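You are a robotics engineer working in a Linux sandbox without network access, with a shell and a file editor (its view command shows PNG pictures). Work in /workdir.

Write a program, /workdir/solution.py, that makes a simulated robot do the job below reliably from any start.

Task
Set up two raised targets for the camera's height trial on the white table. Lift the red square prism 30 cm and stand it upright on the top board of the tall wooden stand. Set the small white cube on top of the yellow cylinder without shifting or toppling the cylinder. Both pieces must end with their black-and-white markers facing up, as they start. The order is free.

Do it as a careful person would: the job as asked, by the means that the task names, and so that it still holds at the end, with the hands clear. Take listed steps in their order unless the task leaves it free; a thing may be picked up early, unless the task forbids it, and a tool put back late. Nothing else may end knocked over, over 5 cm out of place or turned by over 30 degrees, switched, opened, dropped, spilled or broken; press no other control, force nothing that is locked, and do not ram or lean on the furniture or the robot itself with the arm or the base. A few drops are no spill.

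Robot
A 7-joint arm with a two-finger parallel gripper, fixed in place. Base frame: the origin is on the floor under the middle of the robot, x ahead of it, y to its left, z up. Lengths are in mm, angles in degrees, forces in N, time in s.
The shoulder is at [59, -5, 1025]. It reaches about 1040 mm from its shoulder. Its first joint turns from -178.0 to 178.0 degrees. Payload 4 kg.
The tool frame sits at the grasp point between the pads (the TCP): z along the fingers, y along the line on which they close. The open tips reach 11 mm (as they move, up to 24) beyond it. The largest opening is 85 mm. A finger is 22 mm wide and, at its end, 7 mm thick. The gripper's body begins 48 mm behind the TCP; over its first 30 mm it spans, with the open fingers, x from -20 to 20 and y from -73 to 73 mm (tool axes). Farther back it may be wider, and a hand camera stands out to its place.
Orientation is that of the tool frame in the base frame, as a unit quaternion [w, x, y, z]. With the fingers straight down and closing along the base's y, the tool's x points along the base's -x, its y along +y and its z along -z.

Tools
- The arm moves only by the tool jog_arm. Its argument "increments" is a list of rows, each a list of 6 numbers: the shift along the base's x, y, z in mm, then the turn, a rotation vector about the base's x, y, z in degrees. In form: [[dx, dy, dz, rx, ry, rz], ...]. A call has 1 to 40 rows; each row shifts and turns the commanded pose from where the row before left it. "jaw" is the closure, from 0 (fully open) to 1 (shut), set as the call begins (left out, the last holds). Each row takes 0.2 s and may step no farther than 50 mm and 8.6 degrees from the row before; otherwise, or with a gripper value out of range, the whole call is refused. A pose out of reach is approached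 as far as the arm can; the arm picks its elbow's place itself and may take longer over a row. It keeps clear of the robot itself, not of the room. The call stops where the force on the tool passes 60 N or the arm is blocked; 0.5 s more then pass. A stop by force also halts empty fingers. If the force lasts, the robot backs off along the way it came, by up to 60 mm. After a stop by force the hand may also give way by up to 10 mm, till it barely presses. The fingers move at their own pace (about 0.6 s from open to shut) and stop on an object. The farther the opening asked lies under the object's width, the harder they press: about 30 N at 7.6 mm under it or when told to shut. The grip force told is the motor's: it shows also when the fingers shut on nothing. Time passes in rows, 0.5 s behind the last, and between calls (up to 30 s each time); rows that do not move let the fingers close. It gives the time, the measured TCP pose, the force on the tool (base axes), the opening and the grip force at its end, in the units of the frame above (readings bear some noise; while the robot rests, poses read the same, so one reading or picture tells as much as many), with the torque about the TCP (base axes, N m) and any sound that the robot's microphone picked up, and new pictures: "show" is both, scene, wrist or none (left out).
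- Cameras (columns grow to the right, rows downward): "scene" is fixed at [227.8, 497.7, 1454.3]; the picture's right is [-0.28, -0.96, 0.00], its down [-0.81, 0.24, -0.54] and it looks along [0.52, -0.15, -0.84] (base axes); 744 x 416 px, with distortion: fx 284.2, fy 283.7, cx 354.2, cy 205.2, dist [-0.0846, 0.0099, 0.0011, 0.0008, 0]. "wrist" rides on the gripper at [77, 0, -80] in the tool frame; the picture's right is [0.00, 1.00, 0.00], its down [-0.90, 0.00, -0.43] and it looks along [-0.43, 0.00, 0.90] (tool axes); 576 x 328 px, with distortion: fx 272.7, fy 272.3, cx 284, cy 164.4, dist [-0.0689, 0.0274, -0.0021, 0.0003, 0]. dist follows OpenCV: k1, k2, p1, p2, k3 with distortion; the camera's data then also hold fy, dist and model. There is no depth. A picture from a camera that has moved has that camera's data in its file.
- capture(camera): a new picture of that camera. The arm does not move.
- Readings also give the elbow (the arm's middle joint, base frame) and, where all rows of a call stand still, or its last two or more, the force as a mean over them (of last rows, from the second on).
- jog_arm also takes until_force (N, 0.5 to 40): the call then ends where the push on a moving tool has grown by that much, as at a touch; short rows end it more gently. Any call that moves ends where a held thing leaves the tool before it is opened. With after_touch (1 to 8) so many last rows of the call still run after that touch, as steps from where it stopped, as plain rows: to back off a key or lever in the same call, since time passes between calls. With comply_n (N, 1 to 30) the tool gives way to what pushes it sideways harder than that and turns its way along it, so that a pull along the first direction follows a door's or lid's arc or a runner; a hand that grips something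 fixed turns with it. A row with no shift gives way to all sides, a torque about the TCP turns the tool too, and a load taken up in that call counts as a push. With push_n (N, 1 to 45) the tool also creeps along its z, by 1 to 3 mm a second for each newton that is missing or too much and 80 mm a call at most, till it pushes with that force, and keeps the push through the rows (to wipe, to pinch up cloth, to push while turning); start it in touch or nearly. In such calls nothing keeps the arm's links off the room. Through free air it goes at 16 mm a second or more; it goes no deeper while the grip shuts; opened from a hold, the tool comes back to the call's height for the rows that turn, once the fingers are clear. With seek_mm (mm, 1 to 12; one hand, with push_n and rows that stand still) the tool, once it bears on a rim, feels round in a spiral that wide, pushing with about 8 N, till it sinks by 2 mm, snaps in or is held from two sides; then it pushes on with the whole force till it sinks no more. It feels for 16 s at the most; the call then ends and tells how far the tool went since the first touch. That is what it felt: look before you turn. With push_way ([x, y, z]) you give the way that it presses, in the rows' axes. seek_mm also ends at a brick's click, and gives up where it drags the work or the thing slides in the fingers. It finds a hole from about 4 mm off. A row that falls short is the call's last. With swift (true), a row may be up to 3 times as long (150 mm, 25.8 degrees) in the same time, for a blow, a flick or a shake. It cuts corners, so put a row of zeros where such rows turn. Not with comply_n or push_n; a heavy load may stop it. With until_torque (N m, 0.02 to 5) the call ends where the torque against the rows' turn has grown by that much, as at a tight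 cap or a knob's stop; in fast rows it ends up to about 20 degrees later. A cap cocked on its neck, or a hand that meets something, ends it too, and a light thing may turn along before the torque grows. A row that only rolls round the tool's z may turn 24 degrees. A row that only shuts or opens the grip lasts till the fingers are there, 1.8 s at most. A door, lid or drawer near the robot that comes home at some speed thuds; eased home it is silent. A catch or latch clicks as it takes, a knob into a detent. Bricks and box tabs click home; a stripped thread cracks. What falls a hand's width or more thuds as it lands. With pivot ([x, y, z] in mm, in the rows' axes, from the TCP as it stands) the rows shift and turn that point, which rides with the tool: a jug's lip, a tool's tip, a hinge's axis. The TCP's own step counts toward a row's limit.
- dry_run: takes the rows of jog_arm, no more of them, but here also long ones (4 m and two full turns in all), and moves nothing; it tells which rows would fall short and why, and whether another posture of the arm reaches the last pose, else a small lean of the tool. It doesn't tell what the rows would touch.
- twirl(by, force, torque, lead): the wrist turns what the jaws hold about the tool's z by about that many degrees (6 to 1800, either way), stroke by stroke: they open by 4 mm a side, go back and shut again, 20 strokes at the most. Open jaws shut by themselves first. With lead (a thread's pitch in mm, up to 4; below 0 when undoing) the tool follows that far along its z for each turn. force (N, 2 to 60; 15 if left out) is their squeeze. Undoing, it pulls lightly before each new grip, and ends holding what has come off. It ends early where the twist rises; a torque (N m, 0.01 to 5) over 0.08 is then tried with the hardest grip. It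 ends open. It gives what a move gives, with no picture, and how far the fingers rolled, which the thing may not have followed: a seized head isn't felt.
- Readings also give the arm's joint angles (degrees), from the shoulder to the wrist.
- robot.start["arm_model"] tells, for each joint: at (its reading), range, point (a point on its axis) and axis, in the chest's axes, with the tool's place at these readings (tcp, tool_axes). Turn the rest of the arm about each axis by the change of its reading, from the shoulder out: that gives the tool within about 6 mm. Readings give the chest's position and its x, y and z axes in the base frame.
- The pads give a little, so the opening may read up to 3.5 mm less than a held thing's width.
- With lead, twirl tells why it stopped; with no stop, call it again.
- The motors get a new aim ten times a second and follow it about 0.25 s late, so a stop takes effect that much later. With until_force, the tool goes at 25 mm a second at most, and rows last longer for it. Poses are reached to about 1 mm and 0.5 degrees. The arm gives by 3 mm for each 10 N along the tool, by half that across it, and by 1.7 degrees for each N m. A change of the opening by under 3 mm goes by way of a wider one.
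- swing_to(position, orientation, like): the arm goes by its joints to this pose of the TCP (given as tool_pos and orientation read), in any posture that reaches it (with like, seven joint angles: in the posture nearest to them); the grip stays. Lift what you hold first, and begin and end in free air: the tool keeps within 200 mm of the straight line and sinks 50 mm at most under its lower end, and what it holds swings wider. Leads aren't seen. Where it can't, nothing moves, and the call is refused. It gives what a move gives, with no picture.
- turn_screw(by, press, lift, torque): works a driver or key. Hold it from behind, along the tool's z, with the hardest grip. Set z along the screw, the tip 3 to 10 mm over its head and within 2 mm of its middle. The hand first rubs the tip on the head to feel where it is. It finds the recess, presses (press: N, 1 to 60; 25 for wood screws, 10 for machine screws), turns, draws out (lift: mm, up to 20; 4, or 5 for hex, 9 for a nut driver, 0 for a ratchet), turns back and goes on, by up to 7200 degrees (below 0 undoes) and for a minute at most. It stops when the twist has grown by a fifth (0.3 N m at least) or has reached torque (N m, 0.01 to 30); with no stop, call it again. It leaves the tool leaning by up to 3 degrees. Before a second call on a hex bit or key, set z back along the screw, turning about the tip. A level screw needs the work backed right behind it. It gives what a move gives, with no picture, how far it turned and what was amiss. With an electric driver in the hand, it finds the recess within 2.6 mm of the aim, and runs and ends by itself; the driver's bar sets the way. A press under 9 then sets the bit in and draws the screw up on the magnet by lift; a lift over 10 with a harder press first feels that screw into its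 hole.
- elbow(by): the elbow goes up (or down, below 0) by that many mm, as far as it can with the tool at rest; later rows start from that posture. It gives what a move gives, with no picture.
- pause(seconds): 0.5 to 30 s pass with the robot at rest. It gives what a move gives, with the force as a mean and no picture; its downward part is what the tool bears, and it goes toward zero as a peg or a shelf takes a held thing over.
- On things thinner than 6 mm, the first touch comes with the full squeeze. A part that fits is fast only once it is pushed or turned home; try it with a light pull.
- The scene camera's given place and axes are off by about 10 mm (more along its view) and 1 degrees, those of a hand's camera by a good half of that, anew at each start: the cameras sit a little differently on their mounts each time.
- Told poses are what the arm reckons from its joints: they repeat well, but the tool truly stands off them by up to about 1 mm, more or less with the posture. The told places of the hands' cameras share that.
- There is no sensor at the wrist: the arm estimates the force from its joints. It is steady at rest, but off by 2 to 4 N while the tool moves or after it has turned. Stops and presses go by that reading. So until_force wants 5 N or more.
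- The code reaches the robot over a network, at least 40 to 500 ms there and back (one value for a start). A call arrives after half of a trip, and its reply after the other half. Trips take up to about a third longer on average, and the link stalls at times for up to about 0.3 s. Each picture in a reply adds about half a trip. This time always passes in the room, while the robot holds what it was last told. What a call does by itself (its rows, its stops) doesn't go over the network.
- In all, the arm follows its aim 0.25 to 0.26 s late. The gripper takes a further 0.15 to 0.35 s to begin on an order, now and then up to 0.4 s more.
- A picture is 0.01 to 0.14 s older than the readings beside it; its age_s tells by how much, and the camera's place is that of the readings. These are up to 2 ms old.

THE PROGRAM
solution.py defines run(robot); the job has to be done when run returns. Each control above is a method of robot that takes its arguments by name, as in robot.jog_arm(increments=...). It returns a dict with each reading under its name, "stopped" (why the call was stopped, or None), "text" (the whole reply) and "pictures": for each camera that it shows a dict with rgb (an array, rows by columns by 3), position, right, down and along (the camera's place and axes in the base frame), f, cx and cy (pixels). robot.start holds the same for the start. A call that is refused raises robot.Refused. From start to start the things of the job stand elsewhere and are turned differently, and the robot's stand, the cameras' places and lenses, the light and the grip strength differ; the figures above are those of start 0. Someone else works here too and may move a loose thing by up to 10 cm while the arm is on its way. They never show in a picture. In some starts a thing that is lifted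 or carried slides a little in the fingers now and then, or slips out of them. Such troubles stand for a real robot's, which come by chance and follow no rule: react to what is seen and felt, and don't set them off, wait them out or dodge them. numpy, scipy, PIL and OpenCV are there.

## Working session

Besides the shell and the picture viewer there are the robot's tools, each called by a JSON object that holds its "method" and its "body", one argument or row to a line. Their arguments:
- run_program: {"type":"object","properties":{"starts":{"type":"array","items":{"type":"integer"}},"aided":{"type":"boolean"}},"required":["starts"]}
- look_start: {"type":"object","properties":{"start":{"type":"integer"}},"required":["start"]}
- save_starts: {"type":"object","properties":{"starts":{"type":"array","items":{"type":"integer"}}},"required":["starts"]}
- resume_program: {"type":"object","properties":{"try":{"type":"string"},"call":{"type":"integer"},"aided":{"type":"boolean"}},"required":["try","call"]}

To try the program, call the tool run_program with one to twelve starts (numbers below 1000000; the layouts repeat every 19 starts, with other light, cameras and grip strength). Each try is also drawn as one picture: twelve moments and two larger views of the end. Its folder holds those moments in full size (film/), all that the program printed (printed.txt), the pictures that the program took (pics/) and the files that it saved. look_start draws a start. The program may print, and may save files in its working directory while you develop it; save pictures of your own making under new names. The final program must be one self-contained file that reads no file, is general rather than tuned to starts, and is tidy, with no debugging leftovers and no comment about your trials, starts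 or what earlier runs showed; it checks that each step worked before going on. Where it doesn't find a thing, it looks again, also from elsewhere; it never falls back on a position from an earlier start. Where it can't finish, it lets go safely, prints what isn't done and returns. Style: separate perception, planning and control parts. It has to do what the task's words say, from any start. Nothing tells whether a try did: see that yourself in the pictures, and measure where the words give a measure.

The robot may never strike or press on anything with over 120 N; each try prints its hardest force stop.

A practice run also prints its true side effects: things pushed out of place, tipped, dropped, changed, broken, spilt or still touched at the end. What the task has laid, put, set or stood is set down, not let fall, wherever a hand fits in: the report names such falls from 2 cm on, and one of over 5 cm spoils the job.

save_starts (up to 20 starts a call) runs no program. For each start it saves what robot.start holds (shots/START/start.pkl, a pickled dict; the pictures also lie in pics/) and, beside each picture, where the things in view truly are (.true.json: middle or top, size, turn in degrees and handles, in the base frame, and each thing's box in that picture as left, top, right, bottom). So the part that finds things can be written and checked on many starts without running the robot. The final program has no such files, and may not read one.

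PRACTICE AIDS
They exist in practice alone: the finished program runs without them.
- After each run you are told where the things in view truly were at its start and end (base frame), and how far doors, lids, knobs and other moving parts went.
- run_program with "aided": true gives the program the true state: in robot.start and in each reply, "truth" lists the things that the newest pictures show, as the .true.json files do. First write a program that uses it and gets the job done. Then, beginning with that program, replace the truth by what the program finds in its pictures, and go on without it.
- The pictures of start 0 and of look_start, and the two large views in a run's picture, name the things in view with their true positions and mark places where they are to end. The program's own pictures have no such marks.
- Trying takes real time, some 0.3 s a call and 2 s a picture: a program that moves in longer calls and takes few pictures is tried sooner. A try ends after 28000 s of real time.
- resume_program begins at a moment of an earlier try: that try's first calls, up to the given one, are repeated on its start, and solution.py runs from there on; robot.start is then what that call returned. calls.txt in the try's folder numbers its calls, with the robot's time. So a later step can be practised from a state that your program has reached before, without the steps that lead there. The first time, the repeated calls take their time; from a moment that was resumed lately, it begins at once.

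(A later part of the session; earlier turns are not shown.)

```bash
cd /workdir && cat src/e_plan.py
```

```text
# ======================================================================================
# Planning
# ======================================================================================

OPEN_GAP = 85.0
FINGERS_DOWN = np.diag([1.0, -1.0, -1.0])
MAST = [(frame(position=np.array([-40.0, 193.0, 1200.0])), np.array([28.0, 28.0, 500.0]), True),
        (frame(position=np.array([25.0, 275.0, 1620.0])), np.array([90.0, 115.0, 130.0]), False)]  # post and head
KNUCKLES = np.array([[x, 0.0, -30.0] for x in range(-22, 23, 2)])  # a piece that reaches here blocks the fingers
HOVER = 30.0
JOINT_LEVERS = np.radians([650, 650, 0, 550, 280, 380, 120])  # about how far a degree moves the hand
CARRY_HEIGHTS = (24.0, 45.0, 90.0, 150.0, 225.0, 285.0, 335.0)


def tool_pose(position, heading, pitch, roll=0.0):
    """Fingers pitched from straight down toward the heading, with the hand camera on that side."""
    return frame(turn("z", heading) @ turn("x", roll) @ turn("y", -pitch) @ FINGERS_DOWN, position)


def tool_angles(tool):
    """The heading, pitch and roll of a tool pose."""
    heading, roll, pitch = Rotation.from_matrix(tool[:3, :3] @ FINGERS_DOWN).as_euler("ZXY", degrees=True)
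    return heading, -pitch, roll


@lru_cache(maxsize=None)
def hand_spheres(gap):
    """Spheres (x, y, z, radius) in the tool frame that cover fingers, gripper, cameras and wrist."""
    y, tip = gap / 2, 11 + 0.3 * (OPEN_GAP - gap)
    side = [(x, y + 3.5, tip - z, 3.6) for x in (-7.5, 0, 7.5) for z in (4, 12, 20, 28)]
    side += [(x, y + out, tip - z, 8) for x in (-6, 6) for out, z in ((8, 22), (12, 33), (18, 43))]
    side += [(x, y + 23, tip - 53, 8) for x in (-12, 0, 12)]
    side += [(x, 63, z, 10) for x in (-6, 6) for z in (-58, -72, -86)]
    side += [(x, out, z, 12) for x in (-8, 8) for out in (7, 22, 42) for z in (-61, -78)]
    side += [(0, 30, -95, 20), (58, 28, -168, 26)]
    middle = [(0, 0, -105, 36), (82, 0, -91, 31), (50, 0, -120, 20), (58, 0, -168, 26)]
    middle += [(0, 0, z, 42) for z in (-135, -160, -185, -210)] + [(0, 0, z, 52) for z in (-245, -280, -310)]
    return np.array(side + [(x, -out, z, r) for x, out, z, r in side] + middle, float)


@lru_cache(maxsize=None)
def surface_points(piece):
    grid = np.array(list(itertools.product(*(np.linspace(-h, h, int(h / 8) + 2) for h in piece.half))))
    return grid[(np.abs(grid) >= piece.half - 1e-6).any(1)]


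class Kinematics:
    """The arm with its elbow up."""

    def __init__(self, start):
        model = start["arm_model"]
        joints, tcp = np.array(model["point"]), np.array(model["tcp"])
        self.shoulder = np.array([joints[0, 0], joints[0, 1], joints[1, 2]]) + start["chest position"]
        self.upper_arm, self.forearm, self.hand = np.linalg.norm(
            [joints[3] - joints[1], joints[5] - joints[3], tcp - joints[5]], axis=1)

    def azimuth(self, point):
        return bearing(point - self.shoulder)

    def radius(self, point):
        return np.linalg.norm((point - self.shoulder)[..., :2], axis=-1)

    def point_at(self, azimuth, radius, z):
        return self.shoulder + (direction(azimuth).T * radius).T + np.multiply.outer(z - self.shoulder[2], UP)

    def elbow_and_wrist(self, tools):
        wrist = tools[:, :3, 3] - self.hand * tools[:, :3, 2]
        span = np.linalg.norm(wrist - self.shoulder, axis=1, keepdims=True)
        toward = (wrist - self.shoulder) / span
        above = unit(UP - toward * toward[:, 2:])
        cosine = np.clip((self.upper_arm ** 2 + span ** 2 - self.forearm ** 2) / (2 * self.upper_arm * span), -1, 1)
        return self.shoulder + self.upper_arm * (cosine * toward + np.sqrt(1 - cosine ** 2) * above), wrist

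    def postures(self, tools):
        """The seven joint angles for each tool pose."""
        def angle(start, end, axis):
            return np.degrees(np.arctan2((np.cross(start, end) * axis).sum(1), (start * end).sum(1)))

        elbow, wrist = self.elbow_and_wrist(tools)
        x, z = tools[:, :3, 0], tools[:, :3, 2]
        upper_arm, forearm = unit(elbow - self.shoulder), unit(wrist - elbow)
        side, hinge = unit(np.cross(UP, wrist - self.shoulder)), unit(np.cross(forearm, z))
        return np.column_stack([self.azimuth(wrist), angle(UP, upper_arm, side), np.zeros(len(tools)),
                                angle(upper_arm, forearm, side), angle(side, hinge, -forearm),
                                angle(forearm, z, hinge), angle(np.cross(z, hinge), x, -z)])

    def strain(self, tools):
        """Zero for easy poses, more near the joints' ends or a straight wrist, infinite out of reach."""
        def beyond(value, easy, limit):
            share = np.maximum((value - easy) / (limit - easy), 0)
            return np.where(share > 1, np.inf, share ** 2)

        wrist = self.elbow_and_wrist(tools)[1]
        span = np.linalg.norm(wrist - self.shoulder, axis=1) / (self.upper_arm + self.forearm)
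        wrist_turn, wrist_bend, wrist_roll = np.abs(self.postures(tools)[:, 4:]).T
        return (beyond(span, 0.92, 0.985) + beyond(span, 0.46, 0.365) + beyond(self.radius(wrist), 200, 110)
                + beyond(wrist_turn, 65, 125) + beyond(wrist_bend, 95, 112) + beyond(wrist_bend, 28, 10)
                + beyond(wrist_roll, 100, 160))


@dataclass
class Load:
    """A held piece and its pose in the tool frame."""
    piece: Piece
    grip: np.ndarray


@dataclass
class Place:
    route: list
    goal: np.ndarray
    cost: float


@dataclass
class Task:
    """Poses that a piece could be set down in, with their costs."""
    goals: np.ndarray
    costs: np.ndarray
    final: bool


@dataclass
class Pick:
    route: list
    load: Load
    lift: np.ndarray
    task: Task
    place: Place


class Planner:
    """Chooses poses and routes. A route is a list of tool poses, its corners."""

    def __init__(self, world, start):
        self.world = world
        self.arm = Kinematics(start)
        self.camera = View(start["pictures"]["wrist"])
        self.camera_in_tool = np.linalg.inv(read_pose(start)) @ self.camera.told

    # ---- clearance and routes

    def clearance(self, tools, load=None, ignore=None):
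        """The least distance of hand, arm and load from the things, per tool pose."""
        spheres = hand_spheres(load.piece.width if load else OPEN_GAP)
        elbow, wrist = self.arm.elbow_and_wrist(tools)
        share = np.linspace(0, 1, 7)[None, :, None]
        links = np.concatenate([(1 - share) * start + share * elbow[:, None]
                                for start in (self.arm.shoulder, wrist[:, None])], 1)
        points = np.concatenate([apply(tools, spheres[:, :3]), links], 1)
        radii = np.concatenate([spheres[:, 3], np.full(links.shape[1], 52.0)])
        without = load.piece if load else ignore
        room = np.min([self.world.room_at(points, without), *(distance_to(part, points) for part in MAST)], axis=0)
        if self.world.table is not None:
            room = np.minimum(room, points[..., 2] - self.world.table + 5)
        room = (room - radii).min(1)
        if load:
            carried = apply(tools @ load.grip, surface_points(load.piece))
            room = np.minimum(room, self.world.room_at(carried, without).min(1))
        return room

    def trace(self, start, end, step=15.0):
        """Poses after start up to end; long legs bend round the robot and never overwind the wrist."""
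        def coordinates(tool):
            heading, pitch, roll = tool_angles(tool)
            azimuth = self.arm.azimuth(tool[:3, 3])
            return np.array([azimuth, self.arm.radius(tool[:3, 3]), tool[2, 3], wrap(heading - azimuth), pitch, roll])

        a, b = coordinates(start), coordinates(end)
        change = np.abs(b - a)
        length = np.linalg.norm([np.radians(change[0]) * max(a[1], b[1]), change[1], change[2]])
        turning = np.linalg.norm([abs(b[0] + b[3] - a[0] - a[3]), change[4], change[5]])
        shares = np.linspace(0, 1, int(max(length, 4 * turning) / step) + 2)[1:, None]
        azimuth, radius, z, twist, pitch, roll = (a + shares * (b - a)).T
        positions = (start[:3, 3] + shares * (end[:3, 3] - start[:3, 3]) if is_short(start, end)
                     else self.arm.point_at(azimuth, radius, z))
        return tool_pose(positions, azimuth + twist, pitch, roll)

    def stops(self, start, end):
        """(pose, posture) pairs along a leg, so close that a move by the joints keeps to the leg."""
        tools = np.array([start, *self.trace(start, end, 10.0)])
        postures = self.arm.postures(tools)

        def split(first, last):
            path = (postures[first:last + 1] - postures[first]) * JOINT_LEVERS
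            off = np.linalg.norm(path - np.outer(path @ unit(path[-1]), unit(path[-1])), axis=1)
            middle = (first + last) // 2
            return [last] if off.max() < 12 else split(first, middle) + split(middle, last)

        return [(tools[index], postures[index]) for index in split(0, len(tools) - 1)]

    def is_clear(self, route, load=None, margin=20.0, ignore=None):
        """Whether a route is in reach and keeps the margin; near its ends it may be as tight as they are."""
        tools = np.vstack([route[:1], *map(self.trace, route, route[1:])])
        reached = np.isfinite(self.arm.strain(tools))
        if not reached[np.argmax(reached):].all() or np.abs(np.diff(self.arm.postures(tools), axis=0)).max(initial=0) > 20:
            return False
        room = self.clearance(tools, load, ignore)
        from_ends = np.linalg.norm(tools[:, None, :3, 3] - tools[[0, -1], :3, 3], axis=-1)
        return bool((room >= np.minimum(margin, (room[[0, -1]] - 2 + 0.03 * from_ends).min(1))).all())

    def route(self, start, end, load=None):
        """A clear route between two poses in free air, or None."""
        if self.is_clear([start, end], load):
            return [start, end]

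        def raised(tool, z, radius=None):
            heading, pitch, roll = tool_angles(tool)
            if radius is None:
                return shifted(tool, UP * max(z - tool[2, 3], 0))
            azimuth = self.arm.azimuth(tool[:3, 3])
            return tool_pose(self.arm.point_at(azimuth, radius, max(z, tool[2, 3])), azimuth, 30.0)

        top = max(start[2, 3], end[2, 3])
        levels = [z for z in (top, top + 60, top + 130, top + 210, top + 300) if z < self.arm.shoulder[2] + 360]
        backed = shifted(start, -70 * start[:3, 2])
        for radius, z, first in itertools.product((None, 480, 380), levels or [top], (start, backed)):
            for vias in ([raised(first, z, radius)], [raised(end, z, radius)],
                         [raised(first, z, radius), raised(end, z, radius)],
                         [raised(first, z), raised(first, z, radius), raised(end, z, radius), raised(end, z)]):
                route = without_repeats([start, first, *vias, end])
                if self.is_clear(route, load):
                    return route
        return self.detour(start, end, load)

    def detour(self, start, end, load):
        """A route through roomy poses scattered round its two ends, or None."""
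        def ways_out(tool):
            scatter = np.random.default_rng(0).normal(size=(300, 5)) * [90, 90, 70, 30, 15] + [0, 0, 70, 0, 5]
            heading, pitch, _ = tool_angles(tool)
            vias = tool_pose(tool[:3, 3] + scatter[:, :3], heading + scatter[:, 3], pitch + scatter[:, 4])
            room = self.clearance(vias, load)
            costs = np.where(room > 25, np.linalg.norm(scatter[:, :3], axis=1) - np.minimum(room, 120), np.inf)
            costs += 30 * self.arm.strain(vias) + np.where(vias[:, 2, 3] > tool[2, 3] - 20, 0, np.inf)
            clear = (via for via in vias[cheapest(costs, 40)] if self.is_clear([tool, via], load))
            return [tool, *itertools.islice(clear, 6)]

        for first, last in itertools.product(ways_out(start), ways_out(end)):
            route = without_repeats([start, first, last, end])
            if self.is_clear(route, load):
                return route
        return None

    # ---- where to look from

    def survey_poses(self, azimuths):
        """High poses that look at the near and the far part of the table by turns, clear of the mast."""
        rings, poses = itertools.cycle([(460, 250, 50.0, -8.0), (390, 230, 24.0, 8.0)]), []
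        for azimuth, (radius, height, pitch, twist) in zip(azimuths, rings):
            z = self.arm.shoulder[2] + height
            tools = np.array([tool_pose(self.arm.point_at(azimuth - aside, radius, z), azimuth + twist, pitch)
                              for aside in (0, 10, 20, 30)])
            poses += list(tools[self.clearance(tools) > 25][:1])
        return poses

    def view_route(self, start, point, twist=0.0, pitch=42.0, span=330.0):
        """A route to a pose, as near to the wished one as can be, whose camera looks at the point."""
        options = []
        for d_twist, d_pitch, d_span in itertools.product((0, -20, 20, -45, 45), (0, -10, 10, -22, 22), (0, -60, 70, -130, 150)):
            tool = tool_pose(np.zeros(3), self.arm.azimuth(point) + twist + d_twist, pitch + d_pitch)
            aim = apply(tool @ self.camera_in_tool, np.array([[0.0, -0.08, 1.0]]) * (span + d_span))[0]
            options.append((shifted(tool, point - aim), abs(d_twist) / 30 + abs(d_pitch) / 15 + abs(d_span) / 90))
        tools, costs = (np.array(part) for part in zip(*options))
        costs = costs + self.arm.strain(tools) + np.where(self.clearance(tools) > 35, 0, np.inf)
        if self.world.table is not None:
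            costs += np.where(tools[:, 2, 3] > self.world.table + 120, 0, np.inf)
        for index in cheapest(costs, 12):
            route = self.route(start, tools[index])
            if route:
                return route
        return None

    def marker_in_view(self, piece, grip, margin):
        """Whether the hand camera sees the marker of a piece at this pose in the tool frame."""
        self.camera.pose = self.camera_in_tool @ self.world.mount
        corners = apply(grip, np.column_stack([SQUARE * piece.marker_side / 2, np.full(4, piece.height / 2)]))
        sight = self.camera.pose[:3, 3] - corners.mean(0)
        return grip[:3, 2] @ sight > 0.4 * np.linalg.norm(sight) and self.camera.shows(corners, margin).all()

    # ---- what to do with a piece

    def tasks(self, piece, pose):
        """The target first; else a free spot with the marker a quarter turn further up, or just better placed."""
        level = marker_level(pose)
        final = [self.final_task(piece)] if level == 0 else []
        return final + [self.table_task(piece, to, pose) for to in (level - 1, level) if to >= 0]

    def final_task(self, piece):
        middle = self.world.target(piece) + UP * piece.height / 2
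        goals = spread_poses(middle[None], [turn("z", yaw) for yaw in range(0, 360, 10)])
        return Task(goals, np.zeros(len(goals)), True)

    def table_task(self, piece, level, origin, stray=300.0):
        """Roomy spots, about that near, with the marker at this level and the piece handy for the next grasp."""
        here = np.append(origin[:2, 3], self.world.table + 40)
        spots = grid_around(here, 600, 40)
        spots = spots[self.world.beyond_table(spots) < 15]
        room = np.minimum(self.world.room_at(spots, piece), self.world.room_at(spots + UP * 240, piece))
        costs = (np.maximum(190 - room, 0) / 35 + np.abs(self.arm.radius(spots) - 510) / 60
                 + np.linalg.norm(spots - here, axis=1) / stray)
        goals, goal_costs = [], []
        for index in np.argsort(costs)[:8]:
            for yaw, roll in itertools.product(range(-180, 180, 15), range(0, 360, 90) if level == 1 else [0]):
                rotation = turn("z", self.arm.azimuth(spots[index]) + yaw) @ turn("y", 90 * level) @ turn("z", roll)
                goal = frame(rotation, spots[index])
                goal[2, 3] = self.world.table + reach_down(piece, goal)
                goals.append(goal)
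                goal_costs.append(costs[index] + (max(abs(yaw) - 60, 0) / 15 if level == 1 else 0))
        free = self.world.room_at(apply(np.array(goals), surface_points(piece)), piece).min(1) > 12
        return Task(np.array(goals), np.where(free, goal_costs, np.inf), False)

    def grasps(self, piece, pose):
        """Tool poses with the pads flat on two faces that are clear and in reach, and their costs."""
        tools, costs = [], []
        standing = marker_level(pose) == 0
        for axis, sign in itertools.product(range(3), (1, -1)):
            closing = sign * pose[:3, axis]
            if abs(closing[2]) > 0.45 or piece.half[axis] > OPEN_GAP / 2:
                continue
            top, other = sorted({0, 1, 2} - {axis}, key=lambda k: -abs(pose[2, k]))
            up = pose[:3, top] * np.sign(pose[2, top])
            ahead = np.cross(up, closing)
            backs = (18, 14, 8, 0, -8) if piece.half[other] < 50 else (50, 25, 0, -25, -50)
            pitches = (*range(10, 66, 5), 0) if standing else range(-50, 66, 8)
            for pitch, depth, back in itertools.product(pitches, (15, 19, 23), backs):
                rotation = np.column_stack([ahead, closing, -up]) @ turn("y", pitch)
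                tool = frame(rotation, pose[:3, 3] + (piece.half[top] - depth) * up - back * ahead)
                if distance_to((pose, piece.half, False), apply(tool, KNUCKLES)).min() < 0:
                    continue
                cost = (23 - depth) / 14 + (abs(back - 8) / 30 if standing else abs(back) / 35)
                if standing:
                    cost += abs(pitch - 42) / 30 + 2.0 * (not self.marker_in_view(piece, np.linalg.inv(tool) @ pose, 20))
                tools.append(tool)
                costs.append(cost)
        if not tools:
            return np.empty((0, 4, 4)), np.empty(0)
        tools = np.array(tools)
        costs = np.array(costs) + self.arm.strain(tools)
        tools, costs = tools[np.isfinite(costs)], costs[np.isfinite(costs)]
        hand = hand_spheres(OPEN_GAP)
        fit = (distance_to((pose, piece.half, False), apply(tools, hand[:, :3])) - hand[:, 3]).min(1)
        room = self.clearance(tools, ignore=piece)
        costs += (np.maximum(22 - room, 0) / 10) ** 2 + np.maximum(9 - fit, 0) / 5
        good = (room > 3) & (fit > 4)
        return tools[good], costs[good]

    def approach(self, piece, pose, grasp):
        """A pose from which the hand sees the piece and can go straight to the grasp, or None."""
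        back = -direction(tool_angles(grasp)[0])
        offsets = [UP * 75 + back * 35, UP * 85, UP * 45 + back * 65, -grasp[:3, 2] * 80, UP * 55, -grasp[:3, 2] * 55]
        for offset in offsets if marker_level(pose) == 0 else offsets[3::2] + offsets[:3]:
            ready = shifted(grasp, offset)
            seen = marker_level(pose) != 0 or self.marker_in_view(piece, np.linalg.inv(ready) @ pose, 20)
            if seen and self.clearance(ready[None])[0] > 8 and self.is_clear([grasp, ready], margin=8):
                return ready
        return None

    def pick(self, start, piece):
        """The cheapest way to pick a piece up so that it can also be set down, or None."""
        pose = self.world.poses[piece]
        grasps, costs = self.grasps(piece, pose)
        loads = [Load(piece, np.linalg.inv(grasp) @ pose) for grasp in grasps]
        for task in self.tasks(piece, pose):
            totals = costs + [np.min(self.goal_costs(load, task)) for load in loads]
            tried, options = [], []
            for index in cheapest(totals, 300):
                grasp, load = grasps[index], loads[index]
                if len(options) == 3 or len(tried) == 40 or any(totals[index] > cost for cost, _, _ in options):
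                    break
                if (sum(angle_between(grasp, other) < 8 for other in tried) >= 2
                        or any(angle_between(grasp, other) < 12 for _, other, _ in options)):
                    continue
                ready = self.approach(piece, pose, grasp)
                if ready is None:
                    continue
                tried.append(grasp)
                route = self.route(start, ready)
                lifted = self.lift(grasp, load) if route else None
                place = lifted is not None and self.place(lifted, load, task)
                if place:
                    pick = Pick(route, load, lifted[:3, 3] - grasp[:3, 3], task, place)
                    options.append((costs[index] + place.cost, grasp, pick))
            if options:
                return min(options, key=lambda option: option[0])[2]
        return None

    def lift(self, grasp, load):
        """The pose above a grasp at which the piece hangs free, or None."""
        back = -direction(tool_angles(grasp)[0])
        poses = [shifted(grasp, UP * CARRY_HEIGHTS[0] + back * offset) for offset in (0.0, 20.0, -20.0)]
        return next((pose for pose in poses if self.is_clear([grasp, pose], load, margin=8)), None)

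    def goal_costs(self, load, task):
        tools = task.goals @ np.linalg.inv(load.grip)
        costs = task.costs + self.arm.strain(tools) + self.arm.strain(shifted(tools, UP * HOVER))
        return costs + np.where((np.abs(tools[:, 2, 1]) < 0.3) & (tools[:, 2, 2] < 0.35), 0, np.inf)

    def place(self, start, load, task):
        """The cheapest goal of a task and a route to the pose that the hand looks at it from, or None."""
        tools = task.goals @ np.linalg.inv(load.grip)
        costs = self.goal_costs(load, task)
        costs += np.abs(self.arm.postures(tools) - self.arm.postures(start[None]))[:, [0, 4, 6]].max(1) / 120
        near = cheapest(costs, 80)
        if not near:
            return None
        room = np.minimum(self.clearance(tools[near], ignore=load.piece) + 5,
                          self.clearance(shifted(tools[near], UP * HOVER), load))
        costs = costs[near] + np.where(room > 8, (np.maximum(24 - room, 0) / 10) ** 2, np.inf)
        ends = []
        for rank in cheapest(costs, 14):
            hover = shifted(tools[near[rank]], UP * HOVER)
            for cost, end in self.lookouts(start, hover, load) if task.final else [(0.0, hover)]:
                ends.append((costs[rank] + cost, near[rank], hover, end))
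        options = []
        for cost, index, hover, end in sorted(ends, key=lambda entry: entry[0])[:24]:
            if len(options) == 3 or any(cost > option.cost for option in options):
                break
            goal = task.goals[index]
            usable = self.is_clear([end, hover], load) and self.retreat(tools[index], load.piece, goal) is not None
            route = usable and self.carry(start, end, load)
            if route:
                height = (route[min(1, len(route) - 1)] @ load.grip)[2, 3] - (start @ load.grip)[2, 3]
                options.append(Place(route, goal, cost + height / 150 + (len(route) > 4) * 0.5))
        return min(options, key=lambda option: option.cost) if options else None

    def can_set_down(self, start, load, goal):
        """Whether the load can go up and over to a goal from here."""
        tool = goal @ np.linalg.inv(load.grip)
        hover = shifted(tool, UP * HOVER)
        route = without_repeats([start, shifted(start, UP * max(hover[2, 3] - start[2, 3], 0)), hover])
        return (np.isfinite(self.arm.strain(tool[None])[0]) and self.is_clear(route, load, margin=12)
                and self.clearance(tool[None], ignore=load.piece)[0] > 2)

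    def lookouts(self, start, hover, load):
        """The best (cost, pose) pairs beside the target from which the camera sees it past the held piece."""
        spans = (165, 190) if load.piece is PRISM else (95, 110, 130)
        aside, span, rise = np.array(list(itertools.product(range(-105, 106, 15), spans, (0, 30, 60)))).T
        tools = shifted(hover, np.outer(rise, UP) - span[:, None] * direction(tool_angles(hover)[0] + aside))
        costs = (self.arm.strain(tools) + self.world.fall_hazard((tools @ load.grip)[:, :3, 3], load.piece)
                 + (np.linalg.norm(tools[:, :3, 3] - start[:3, 3], axis=1) + span + 2 * rise) / 250)
        rim = self.world.target(load.piece) + direction(np.arange(0, 360, 45)) * (55 if load.piece is PRISM else 38)
        best = cheapest(np.where(self.sees_past(load, apply(np.linalg.inv(tools), rim)), costs, np.inf), 10)
        roomy = self.clearance(tools[best], load) > 18 if best else []
        return [(costs[index], tools[index]) for index in itertools.compress(best, roomy)][:3]

    def sees_past(self, load, groups):
        """For each group of points in the tool frame, whether all show beside the load and the fingers."""
        self.camera.pose = self.camera_in_tool @ self.world.mount
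        eye = self.camera.pose[:3, 3]
        rays = eye + unit(groups - eye)[..., None, :] * np.arange(60, 170, 12)[:, None]
        fingers = np.array([0.0, 0.0, -25.0]), np.array([14.0, load.piece.width / 2 + 24, 45.0])
        free = np.minimum(distance_to((load.grip, load.piece.half, False), rays),
                          distance_to((frame(position=fingers[0]), fingers[1], False), rays)) > 3
        return (free.all(-1) & self.camera.shows(groups, 10)).all(-1)

    def carry(self, start, end, load):
        """The lowest clear route for a held piece, so that a slip does the least harm, or None."""
        def at_height(tool, height):
            piece = tool @ load.grip
            hanging = max(reach_down(load.piece, piece), turning * np.linalg.norm(load.piece.half))
            return shifted(tool, UP * (self.world.table + height + hanging - piece[2, 3]))

        if np.linalg.norm(end[:2, 3] - start[:2, 3]) < 50 and self.is_clear([start, end], load):
            return [start, end]
        turning = abs(tool_angles(start)[1] - tool_angles(end)[1]) > 15
        for height in CARRY_HEIGHTS:
            first, last = at_height(start, height), at_height(end, height)
            first = start if first[2, 3] < start[2, 3] + 5 else first
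            last = end if abs(last[2, 3] - end[2, 3]) < 15 else last
            routes = [[start, first, last, end]]
            vias = (self.bent(first, last, by) for by in (-70, 70, -140))
            routes += [[start, first, via, last, end] for via in vias if self.world.beyond_table(via[:3, 3]) < 50]
            for route in map(without_repeats, routes):
                if self.is_clear(route, load):
                    return route
        return self.route(start, end, load)

    def bent(self, start, end, outward):
        """The middle of a leg, moved away from the robot."""
        poses = self.trace(start, end)
        middle = poses[(len(poses) - 1) // 2]
        return shifted(middle, outward * direction(self.arm.azimuth(middle[:3, 3])))

    def retreat(self, tool, piece, pose):
        """The pose to which the opened hand can draw back from a piece at this pose, or None."""
        before = self.world.poses.get(piece)
        self.world.poses[piece] = pose
        ready = self.approach(piece, pose, tool)
        self.world.poses.pop(piece)
        if before is not None:
            self.world.poses[piece] = before
        return ready


def is_short(start, end):
    """Whether a leg is so short, seen from above, that it needn't bend round the robot."""
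    return np.linalg.norm(end[:2, 3] - start[:2, 3]) < 230


def marker_level(pose):
    """0 for a marker that faces up, 1 sideways, 2 down."""
    return int(round(tilt(pose) / 90))


def cheapest(costs, count):
    return [index for index in np.argsort(costs)[:count] if np.isfinite(costs[index])]


def without_repeats(route):
    kept = [route[0]]
    for pose in route[1:]:
        if distance(pose, kept[-1]) > 0.05 or angle_between(pose, kept[-1]) > 0.05:
            kept.append(pose)
    return kept
```

```bash
cd /workdir && cat src/c_outline.py src/d_world.py
```

```text
def box_edges():
    """Per edge of a unit box: its axis, and the normals of the two faces that meet there."""
    edges = []
    for axis, first, second in itertools.product(range(3), (-1, 1), (-1, 1)):
        axes = np.roll(np.eye(3), -axis, 0)
        edges.append((axes[0], first * axes[1], second * axes[2]))
    return [np.array(part) for part in zip(*edges)]


EDGE_AXIS, EDGE_FACE_A, EDGE_FACE_B = box_edges()


def read_layer(view, layer, pixels):
    values = sample(view.layers[layer], pixels.reshape(len(pixels), -1, 2)).reshape(pixels.shape[:-1])
    return np.where(((pixels >= 0) & (pixels < view.size)).all(-1), values, np.nan)


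def edge_steps(view, layer, poses, half, reach):
    """Per box pose and edge: the layer's steps across the edge, its length, and which faces show."""
    half = np.asarray(half)
    spots = ((EDGE_FACE_A + EDGE_FACE_B)[:, None] + np.linspace(-0.75, 0.75, 5)[:, None] * EDGE_AXIS[:, None]) * half
    pixels = view.project(apply(poses, spots.reshape(-1, 3))).reshape(len(poses), 12, 5, 2)
    eye = np.einsum("nji,nj->ni", poses[:, :3, :3], view.pose[:3, 3] - poses[:, :3, 3])
    run = pixels[:, :, -1] - pixels[:, :, 0]
    length = np.linalg.norm(run, axis=-1) + 1e-6
    normal = run[..., ::-1] * [1, -1] / length[..., None]
    normal *= np.sign(((pixels[:, :, 2] - view.project(poses[:, :3, 3])[:, None]) * normal).sum(-1))[..., None]
    offset = (normal * (view.f * reach / np.linalg.norm(eye, axis=1))[:, None, None])[:, :, None]
    steps = np.nan_to_num(read_layer(view, layer, pixels - offset) - read_layer(view, layer, pixels + offset))
    showing = [eye @ face.T > np.abs(face) @ half for face in (EDGE_FACE_A, EDGE_FACE_B)]
    return steps, length, showing


def outline_fit(view, layer, poses, half, reach, capped=False):
    """How well boxes' outlines follow a colour's border, 0 to 1. A capped top has another colour."""
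    steps, length, (a, b) = edge_steps(view, layer, poses, half, reach)
    if capped:
        a, b = a & (EDGE_FACE_A[:, 2] < 1), b & (EDGE_FACE_B[:, 2] < 1)
    weight = (a ^ b) * length + 1e-9
    return (steps.mean(2) * weight).sum(1) / weight.sum(1)


def stand_fit(view, poses, reach):
    board, base = (outline_fit(view, "wood", shifted(poses, UP * z), half, reach)
                   for z, half in (STAND_BOARD, STAND_BASE))
    return 0.65 * board + 0.35 * base


def prism_fit(view, poses, reach):
    body = poses @ frame(position=-UP * PRISM_LID / 2)
    fit = outline_fit(view, "red", body, PRISM.half - UP * PRISM_LID / 2, reach, capped=True)
    rim = np.array([[x, y, (PRISM.height - PRISM_LID) / 2] for x, y in ((1, 0), (-1, 0), (0, 1), (0, -1))], float)
    rim[:, :2] *= PRISM.width / 2
    cream = np.nan_to_num(read_layer(view, "cream", view.project(apply(poses, rim))))
    return fit * (0.9 + 0.1 * cream.max(1))


def cube_fit(view, poses, reach):
    steps, length, (a, b) = edge_steps(view, "light", poses, CUBE.half, reach)
    contrast = np.abs(np.tanh(steps / 0.07).mean(2))
    weight = (a | b) * length + 1e-9
    top = poses[:, None, :3, 3] + np.column_stack([np.vstack([SQUARE, [0, 0]]) * 15, np.full(5, CUBE.height / 2)])
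    white = np.nan_to_num(read_layer(view, "white", view.project(top))).mean(1)
    return (contrast * weight).sum(1) / weight.sum(1) * white


def best_pose(fit, views, seeds, reach, freedom, penalty=lambda poses: 0.0, tracks=5):
    """Search from the best seeds for the pose that fits all views; freedom spans shifts and turns."""
    def score(poses, width):
        chunks = np.array_split(poses, len(poses) // 4000 + 1)
        total = np.concatenate([sum(fit(view, chunk, width) for view in views) for chunk in chunks])
        return total - penalty(poses) * np.maximum(total, 0)

    ranked, starts = seeds[np.argsort(-score(seeds, reach))[:400]], []
    for seed in ranked:
        if len(starts) < tracks and all(distance(seed, s) > 25 or angle_between(seed, s) > 30 for s in starts):
            starts.append(seed)
    random, results = np.random.default_rng(0), []
    for pose in starts:
        for spread in np.geomspace(1.0, 0.06, 12):
            steps = random.normal(size=(120, 6)) * freedom * spread
            steps[0] = 0
            poses = frame(Rotation.from_rotvec(steps[:, 3:], degrees=True).as_matrix() @ pose[:3, :3],
                          pose[:3, 3] + steps[:, :3])
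            scores = score(poses, max(2.0, reach * spread))
            pose = poses[np.argmax(scores)]
        results.append((scores.max(), pose))
    pose = max(results, key=lambda result: result[0])[1]
    return pose, sorted((fit(view, pose[None], 4.0)[0] for view in views), reverse=True)


def colour_spots(views, layer, z, spacing):
    """Grid points at height z that lie on the colour in some view."""
    spots = [np.empty((0, 3))]
    for view in views:
        rows, columns = np.nonzero(view.layers[layer][::6, ::6] > 0.95)
        spots.append(view.on_plane(np.column_stack([columns, rows]) * 6.0, z))
    grid = np.unique(np.round(np.vstack(spots)[:, :2] / spacing), axis=0) * spacing
    grid = grid[np.linalg.norm(grid, axis=1) < 1150]
    return np.column_stack([grid, np.full(len(grid), z)])


def spread_poses(spots, rotations):
    return frame(np.array(rotations)[None], spots[:, None]).reshape(-1, 4, 4)


def grid_around(centre, radius, spacing):
    steps = np.arange(-radius, radius + 1e-6, spacing)
    offsets = np.array([(x, y, 0.0) for x in steps for y in steps if np.hypot(x, y) <= radius])
    return centre + offsets


def fit_stand(views, table, near=None):
    """The stand's pose, or None."""
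    spots = colour_spots(views, "wood", table + STAND_HEIGHT, 20)
    if near is not None:
        spots = spots[np.linalg.norm(spots - near, axis=1) < 200]
    if not len(spots):
        return None
    seeds = spread_poses(spots, [turn("z", yaw) for yaw in range(0, 90, 15)])
    pose, fits = best_pose(stand_fit, views, seeds, 14.0, np.array([9, 9, 0, 0, 0, 7]), tracks=3)
    return pose if fits[0] > 0.3 else None


def fit_fallen_prism(views, table, stand):
    """The pose of the prism where it lies, leans or stands on its lid, or None."""
    on_stand = colour_spots(views, "red", stand[2, 3] + PRISM.width / 2, 16)
    on_stand = on_stand[np.linalg.norm(on_stand - stand[:3, 3], axis=1) < 90]
    lying = spread_poses(np.vstack([colour_spots(views, "red", table + PRISM.width / 2, 16), on_stand]),
                         [turn("z", yaw) @ turn("y", 90) for yaw in range(0, 360, 15)])
    on_lid = spread_poses(colour_spots(views, "red", table + PRISM.height / 2, 16),
                          [turn("z", yaw) @ turn("y", 180) for yaw in range(0, 90, 15)])
    if not len(lying):
        return None

    def unrest(poses):
        hover = poses[:, 2, 3] - reach_down(PRISM, poses) - np.where(poses[:, 2, 3] > stand[2, 3], stand[2, 3], table)
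        return 0.003 * np.abs(hover) + 0.1 * np.sort(np.abs(poses[:, 2, :3]))[:, :2].sum(1)

    pose, fits = best_pose(prism_fit, views, np.vstack([lying, on_lid]), 12.0, np.array([8, 8, 5, 5, 5, 7]), unrest)
    return pose if fits[0] > 0.45 else None


def fit_blank_cube(views, spots):
    """The pose of the cube by its edges alone, with any face up, or None."""
    if not len(spots):
        return None
    seeds = spread_poses(spots, [turn("z", yaw) for yaw in range(0, 90, 15)])
    pose, fits = best_pose(cube_fit, views, seeds, 7.0, np.array([4, 4, 0, 0, 0, 6]), tracks=8)
    return pose if np.mean(fits[:2]) > 0.5 else None


CAMERA_DOUBT = np.array([4.5, 4.5, 9.0, 0.5, 0.5, 0.5, 0.35])  # its shift, its turn, and blur in pixels
ENOUGH_SIGHTINGS = 24


class World:
    """What is known of the table top, and the hand camera's offset from its told place."""

    def __init__(self):
        self.mount = np.eye(4)
        self.blur = 0.0
        self.misfit = 0.0
        self.table = None
        self.stand = None
        self.poses = {}
        self.tracks = []
        self.open_tracks = {}
        self.handled = set()
        self.table_points = []
        self.marker_sides = []

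    def observe(self, view, held=None):
        """Take in a picture of the hand camera; returns its sightings."""
        sightings = sight_markers(view)
        resting = [s for s in sightings.values() if s.piece is not held]
        level = [s for s in resting if s.is_level(self.mount)]
        if self.table is None and level:
            self.table = np.median([s.as_level(self.mount)[0][2] - s.piece.height for s in level])
        for sighting in level:
            self.extend_track(sighting)
        view.pose = view.told @ self.mount
        for sighting in resting if self.table is not None else ():
            self.poses[sighting.piece] = self.pose_from(sighting)
        return sightings

    def extend_track(self, sighting):
        """A track is the sightings of one piece while it stands on the table, unmoved and not yet handled."""
        piece, top = sighting.piece, self.table + sighting.piece.height
        middle, yaw, misfit = sighting.as_level(self.mount)
        if piece in self.handled or abs(middle[2] - top) > 25 or misfit > 0.35 + 0.002 * sighting.pixels:
            return
        self.table_points.append(sighting.as_level(self.mount, top)[0][:2])
        if sum(map(len, self.tracks)) >= ENOUGH_SIGHTINGS:
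            return
        track = self.open_tracks.get(piece)
        if track and abs(wrap(yaw - track[-1].as_level(self.mount)[1])) < 3:
            track.append(sighting)
            if self.calibrate(unless_worse_by=10.0):
                return
            track.pop()
        self.open_tracks[piece] = [sighting]
        self.tracks.append(self.open_tracks[piece])
        self.calibrate()

    def calibrate(self, unless_worse_by=np.inf):
        """Fit the camera's offset, its blur and the table's height so that each track agrees with itself."""
        def mount(x):
            return frame(Rotation.from_rotvec(x[3:6], degrees=True).as_matrix(), x[:3])

        def misfit(x):
            offset, errors = mount(x), [x[:7] / CAMERA_DOUBT]
            for track in self.tracks:
                top = x[7] + track[0].piece.height
                span = np.array([s.told[2, 3] - top for s in track])
                middles = np.array([s.as_level(offset, top)[0][:2] for s in track])
                noise = 0.4 + 0.001 * span[:, None]
                errors.append(((middles - np.average(middles, 0, noise[:, 0] ** -2)) / noise).ravel())
                per_pixel = span / [s.pixels for s in track]
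                heights = np.array([s.as_level(offset)[0][2] for s in track]) + x[6] * per_pixel
                errors.append((heights - top) / (0.5 + 0.15 * per_pixel))
            return np.concatenate(errors)

        spin = Rotation.from_matrix(self.mount[:3, :3]).as_rotvec(degrees=True)
        fit = least_squares(misfit, [*self.mount[:3, 3], *spin, self.blur, self.table], loss="soft_l1",
                            f_scale=1.5, x_scale=[*CAMERA_DOUBT, 8], ftol=1e-4, max_nfev=15)
        if fit.cost > self.misfit + unless_worse_by:
            return False
        self.mount, self.blur, self.table, self.misfit = mount(fit.x), fit.x[6], fit.x[7], fit.cost
        return True

    def pose_from(self, sighting):
        """A piece's pose, put exactly on the surface that it is seen to stand on."""
        piece = sighting.piece
        tops = self.table + piece.height + np.array([0.0, CYLINDER.height, STAND_HEIGHT])
        for dent in (0.0, DENT):
            z = sighting.as_level(self.mount, dent=dent)[0][2]
            top = tops[np.argmin(np.abs(tops - z))]
            tolerance = 5 + (sighting.told[2, 3] - top) * 0.7 / sighting.pixels
            if sighting.is_level(self.mount, dent) and abs(top - z) < tolerance:
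                break
        else:
            if not sighting.is_level(self.mount):
                return sighting.free_poses(self.mount)[0]
            top = None
        middle, yaw, _ = sighting.as_level(self.mount, top)
        return upright(middle - UP * piece.height / 2, yaw)

    def corrected(self, views):
        for view in views:
            view.pose = view.told @ self.mount
        return views

    def find_stand(self, views, near=None):
        stand = None if self.table is None else fit_stand(self.corrected(views), self.table, near)
        if stand is not None:
            self.stand = stand
            self.table_points.extend(apply(stand, np.column_stack([SQUARE * 80, np.zeros(4)]))[:, :2])
        return stand is not None

    def find_fallen(self, piece, views, near, radius):
        """Find a piece that shows no marker on top."""
        views = self.corrected(views)
        if piece is PRISM:
            pose = fit_fallen_prism(views, self.table, self.stand)
            if pose is not None and angle_between(pose, squared_up(pose)) < 3:
                pose = squared_up(pose)
        else:
            spots = grid_around(np.array([near[0], near[1], self.table + CUBE.height / 2]), radius, 8)
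            spots = spots[sum(view.shows(spots) for view in views) >= 2]
            pose = fit_blank_cube(views, spots[self.room_at(spots, CUBE) > 22])
            pose = pose if pose is None else self.with_marker_side(pose, views)
        if pose is not None:
            self.poses[piece] = pose
        return pose is not None

    def with_marker_side(self, pose, views):
        """Turn the cube's frame to the face that has, or most likely has, the marker."""
        sides = sorted([*pose[:3, :3].T, *-pose[:3, :3].T], key=lambda side: -side[2])[1:]
        for view in views:
            sighting = sight_markers(view).get(CUBE)
            for seen in sighting.free_poses(self.mount) if sighting else ():
                side = max(sides, key=lambda s: s @ seen[:3, 2])
                if side @ seen[:3, 2] > 0.9:
                    self.marker_sides = [side]
                    return self.facing(pose, side)

        def seen_blank(side):
            face = pose[:3, 3] + side * CUBE.width / 2
            sights = [view.pose[:3, 3] - face for view in views if view.shows(face, 50)]
            return any(side @ sight > 0.5 * np.linalg.norm(sight) and np.linalg.norm(sight) < 330 for sight in sights)

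        unseen = [side for side in sides if not seen_blank(side)]
        self.marker_sides = [side for side in unseen if self.may_bear_marker(side)] or unseen
        return self.facing(pose, self.marker_sides[0])

    def may_bear_marker(self, side):
        return any(side @ other > 0.8 for other in self.marker_sides)

    @staticmethod
    def facing(pose, normal):
        x = pose[:3, 0] if abs(pose[:3, 0] @ normal) < 0.5 else pose[:3, 1]
        return frame(np.column_stack([x, np.cross(normal, x), normal]), pose[:3, 3])

    def moved(self, piece, pose=None):
        """Note that the hand has put a piece at a new pose or, without one, has lost it."""
        old = self.poses.pop(piece, None)
        if pose is not None:
            self.poses[piece] = pose
        if piece is CUBE:
            known = pose is not None and old is not None
            self.marker_sides = [pose[:3, :3] @ old[:3, :3].T @ s for s in self.marker_sides] if known else []

    def target(self, piece):
        """The middle of the surface that a piece is to stand on."""
        if piece is PRISM:
            return self.stand[:3, 3]
        return self.poses[CYLINDER][:3, 3] + UP * CYLINDER.height / 2

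    def surface_under(self, point):
        """The height of the stand's top, the cylinder's top or the table, whichever is under a point."""
        solids = [(shifted(self.stand, UP * STAND_BOARD[0]), np.array(STAND_BOARD[1]), False)]
        solids += [(self.poses[CYLINDER], CYLINDER.half, True)] if CYLINDER in self.poses else []
        for pose, half, is_round in solids:
            top = pose[2, 3] + half[2]
            if point[2] > top and distance_to((pose, half, is_round), np.append(point[:2], pose[2, 3])) < 0:
                return top
        return self.table

    def beyond_table(self, points):
        """How far points lie outside the part of the table on which things were seen to stand."""
        sides = ConvexHull(self.table_points, qhull_options="QJ").equations
        return (points[..., :2] @ sides[:, :2].T + sides[:, 2]).max(-1)

    def fall_hazard(self, points, piece):
        """How likely a piece that fell at these points is to hit a loose thing or to leave the table."""
        hazard = (np.maximum(self.beyond_table(points) + 100, 0) / 100) ** 2
        for other, pose in self.poses.items():
            if other is not piece:
                hazard += (np.maximum(260 - np.linalg.norm(points[:, :2] - pose[:2, 3], axis=1), 0) / 100) ** 2
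        return hazard

    def in_place(self, piece):
        pose = self.poses.get(piece)
        if pose is None or tilt(pose) > 6:
            return False
        off = pose[:3, 3] - UP * piece.height / 2 - self.target(piece)
        return abs(off[2]) < 12 and np.hypot(off[0], off[1]) < (30 if piece is PRISM else 15)

    def solids(self, without=None):
        """Everything on the table as (pose, half size, is round)."""
        solids = [(pose, piece.half, piece.is_round) for piece, pose in self.poses.items() if piece is not without]
        if self.stand is not None:
            solids += [(shifted(self.stand, UP * z), np.array(half), part is STAND_POST)
                       for part in (STAND_BOARD, STAND_POST, STAND_BASE) for z, half in [part]]
        return solids

    def room_at(self, points, without=None):
        """The distance from each point to the nearest thing."""
        return np.min([np.full(points.shape[:-1], 1e3)]
                      + [distance_to(solid, points) for solid in self.solids(without)], axis=0)


def distance_to(solid, points):
    """Signed distance from points to a box or a cylinder."""
    pose, half, is_round = solid
    local = np.abs(pose[:3, :3].T @ (points.reshape(-1, 3) - pose[:3, 3]).T)
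    if is_round:
        local, half = np.array([np.sqrt(local[0] ** 2 + local[1] ** 2), local[2]]), half[1:]
    beyond = local - half[:, None]
    return (np.sqrt((np.maximum(beyond, 0) ** 2).sum(0)) + np.minimum(beyond.max(0), 0)).reshape(points.shape[:-1])
```

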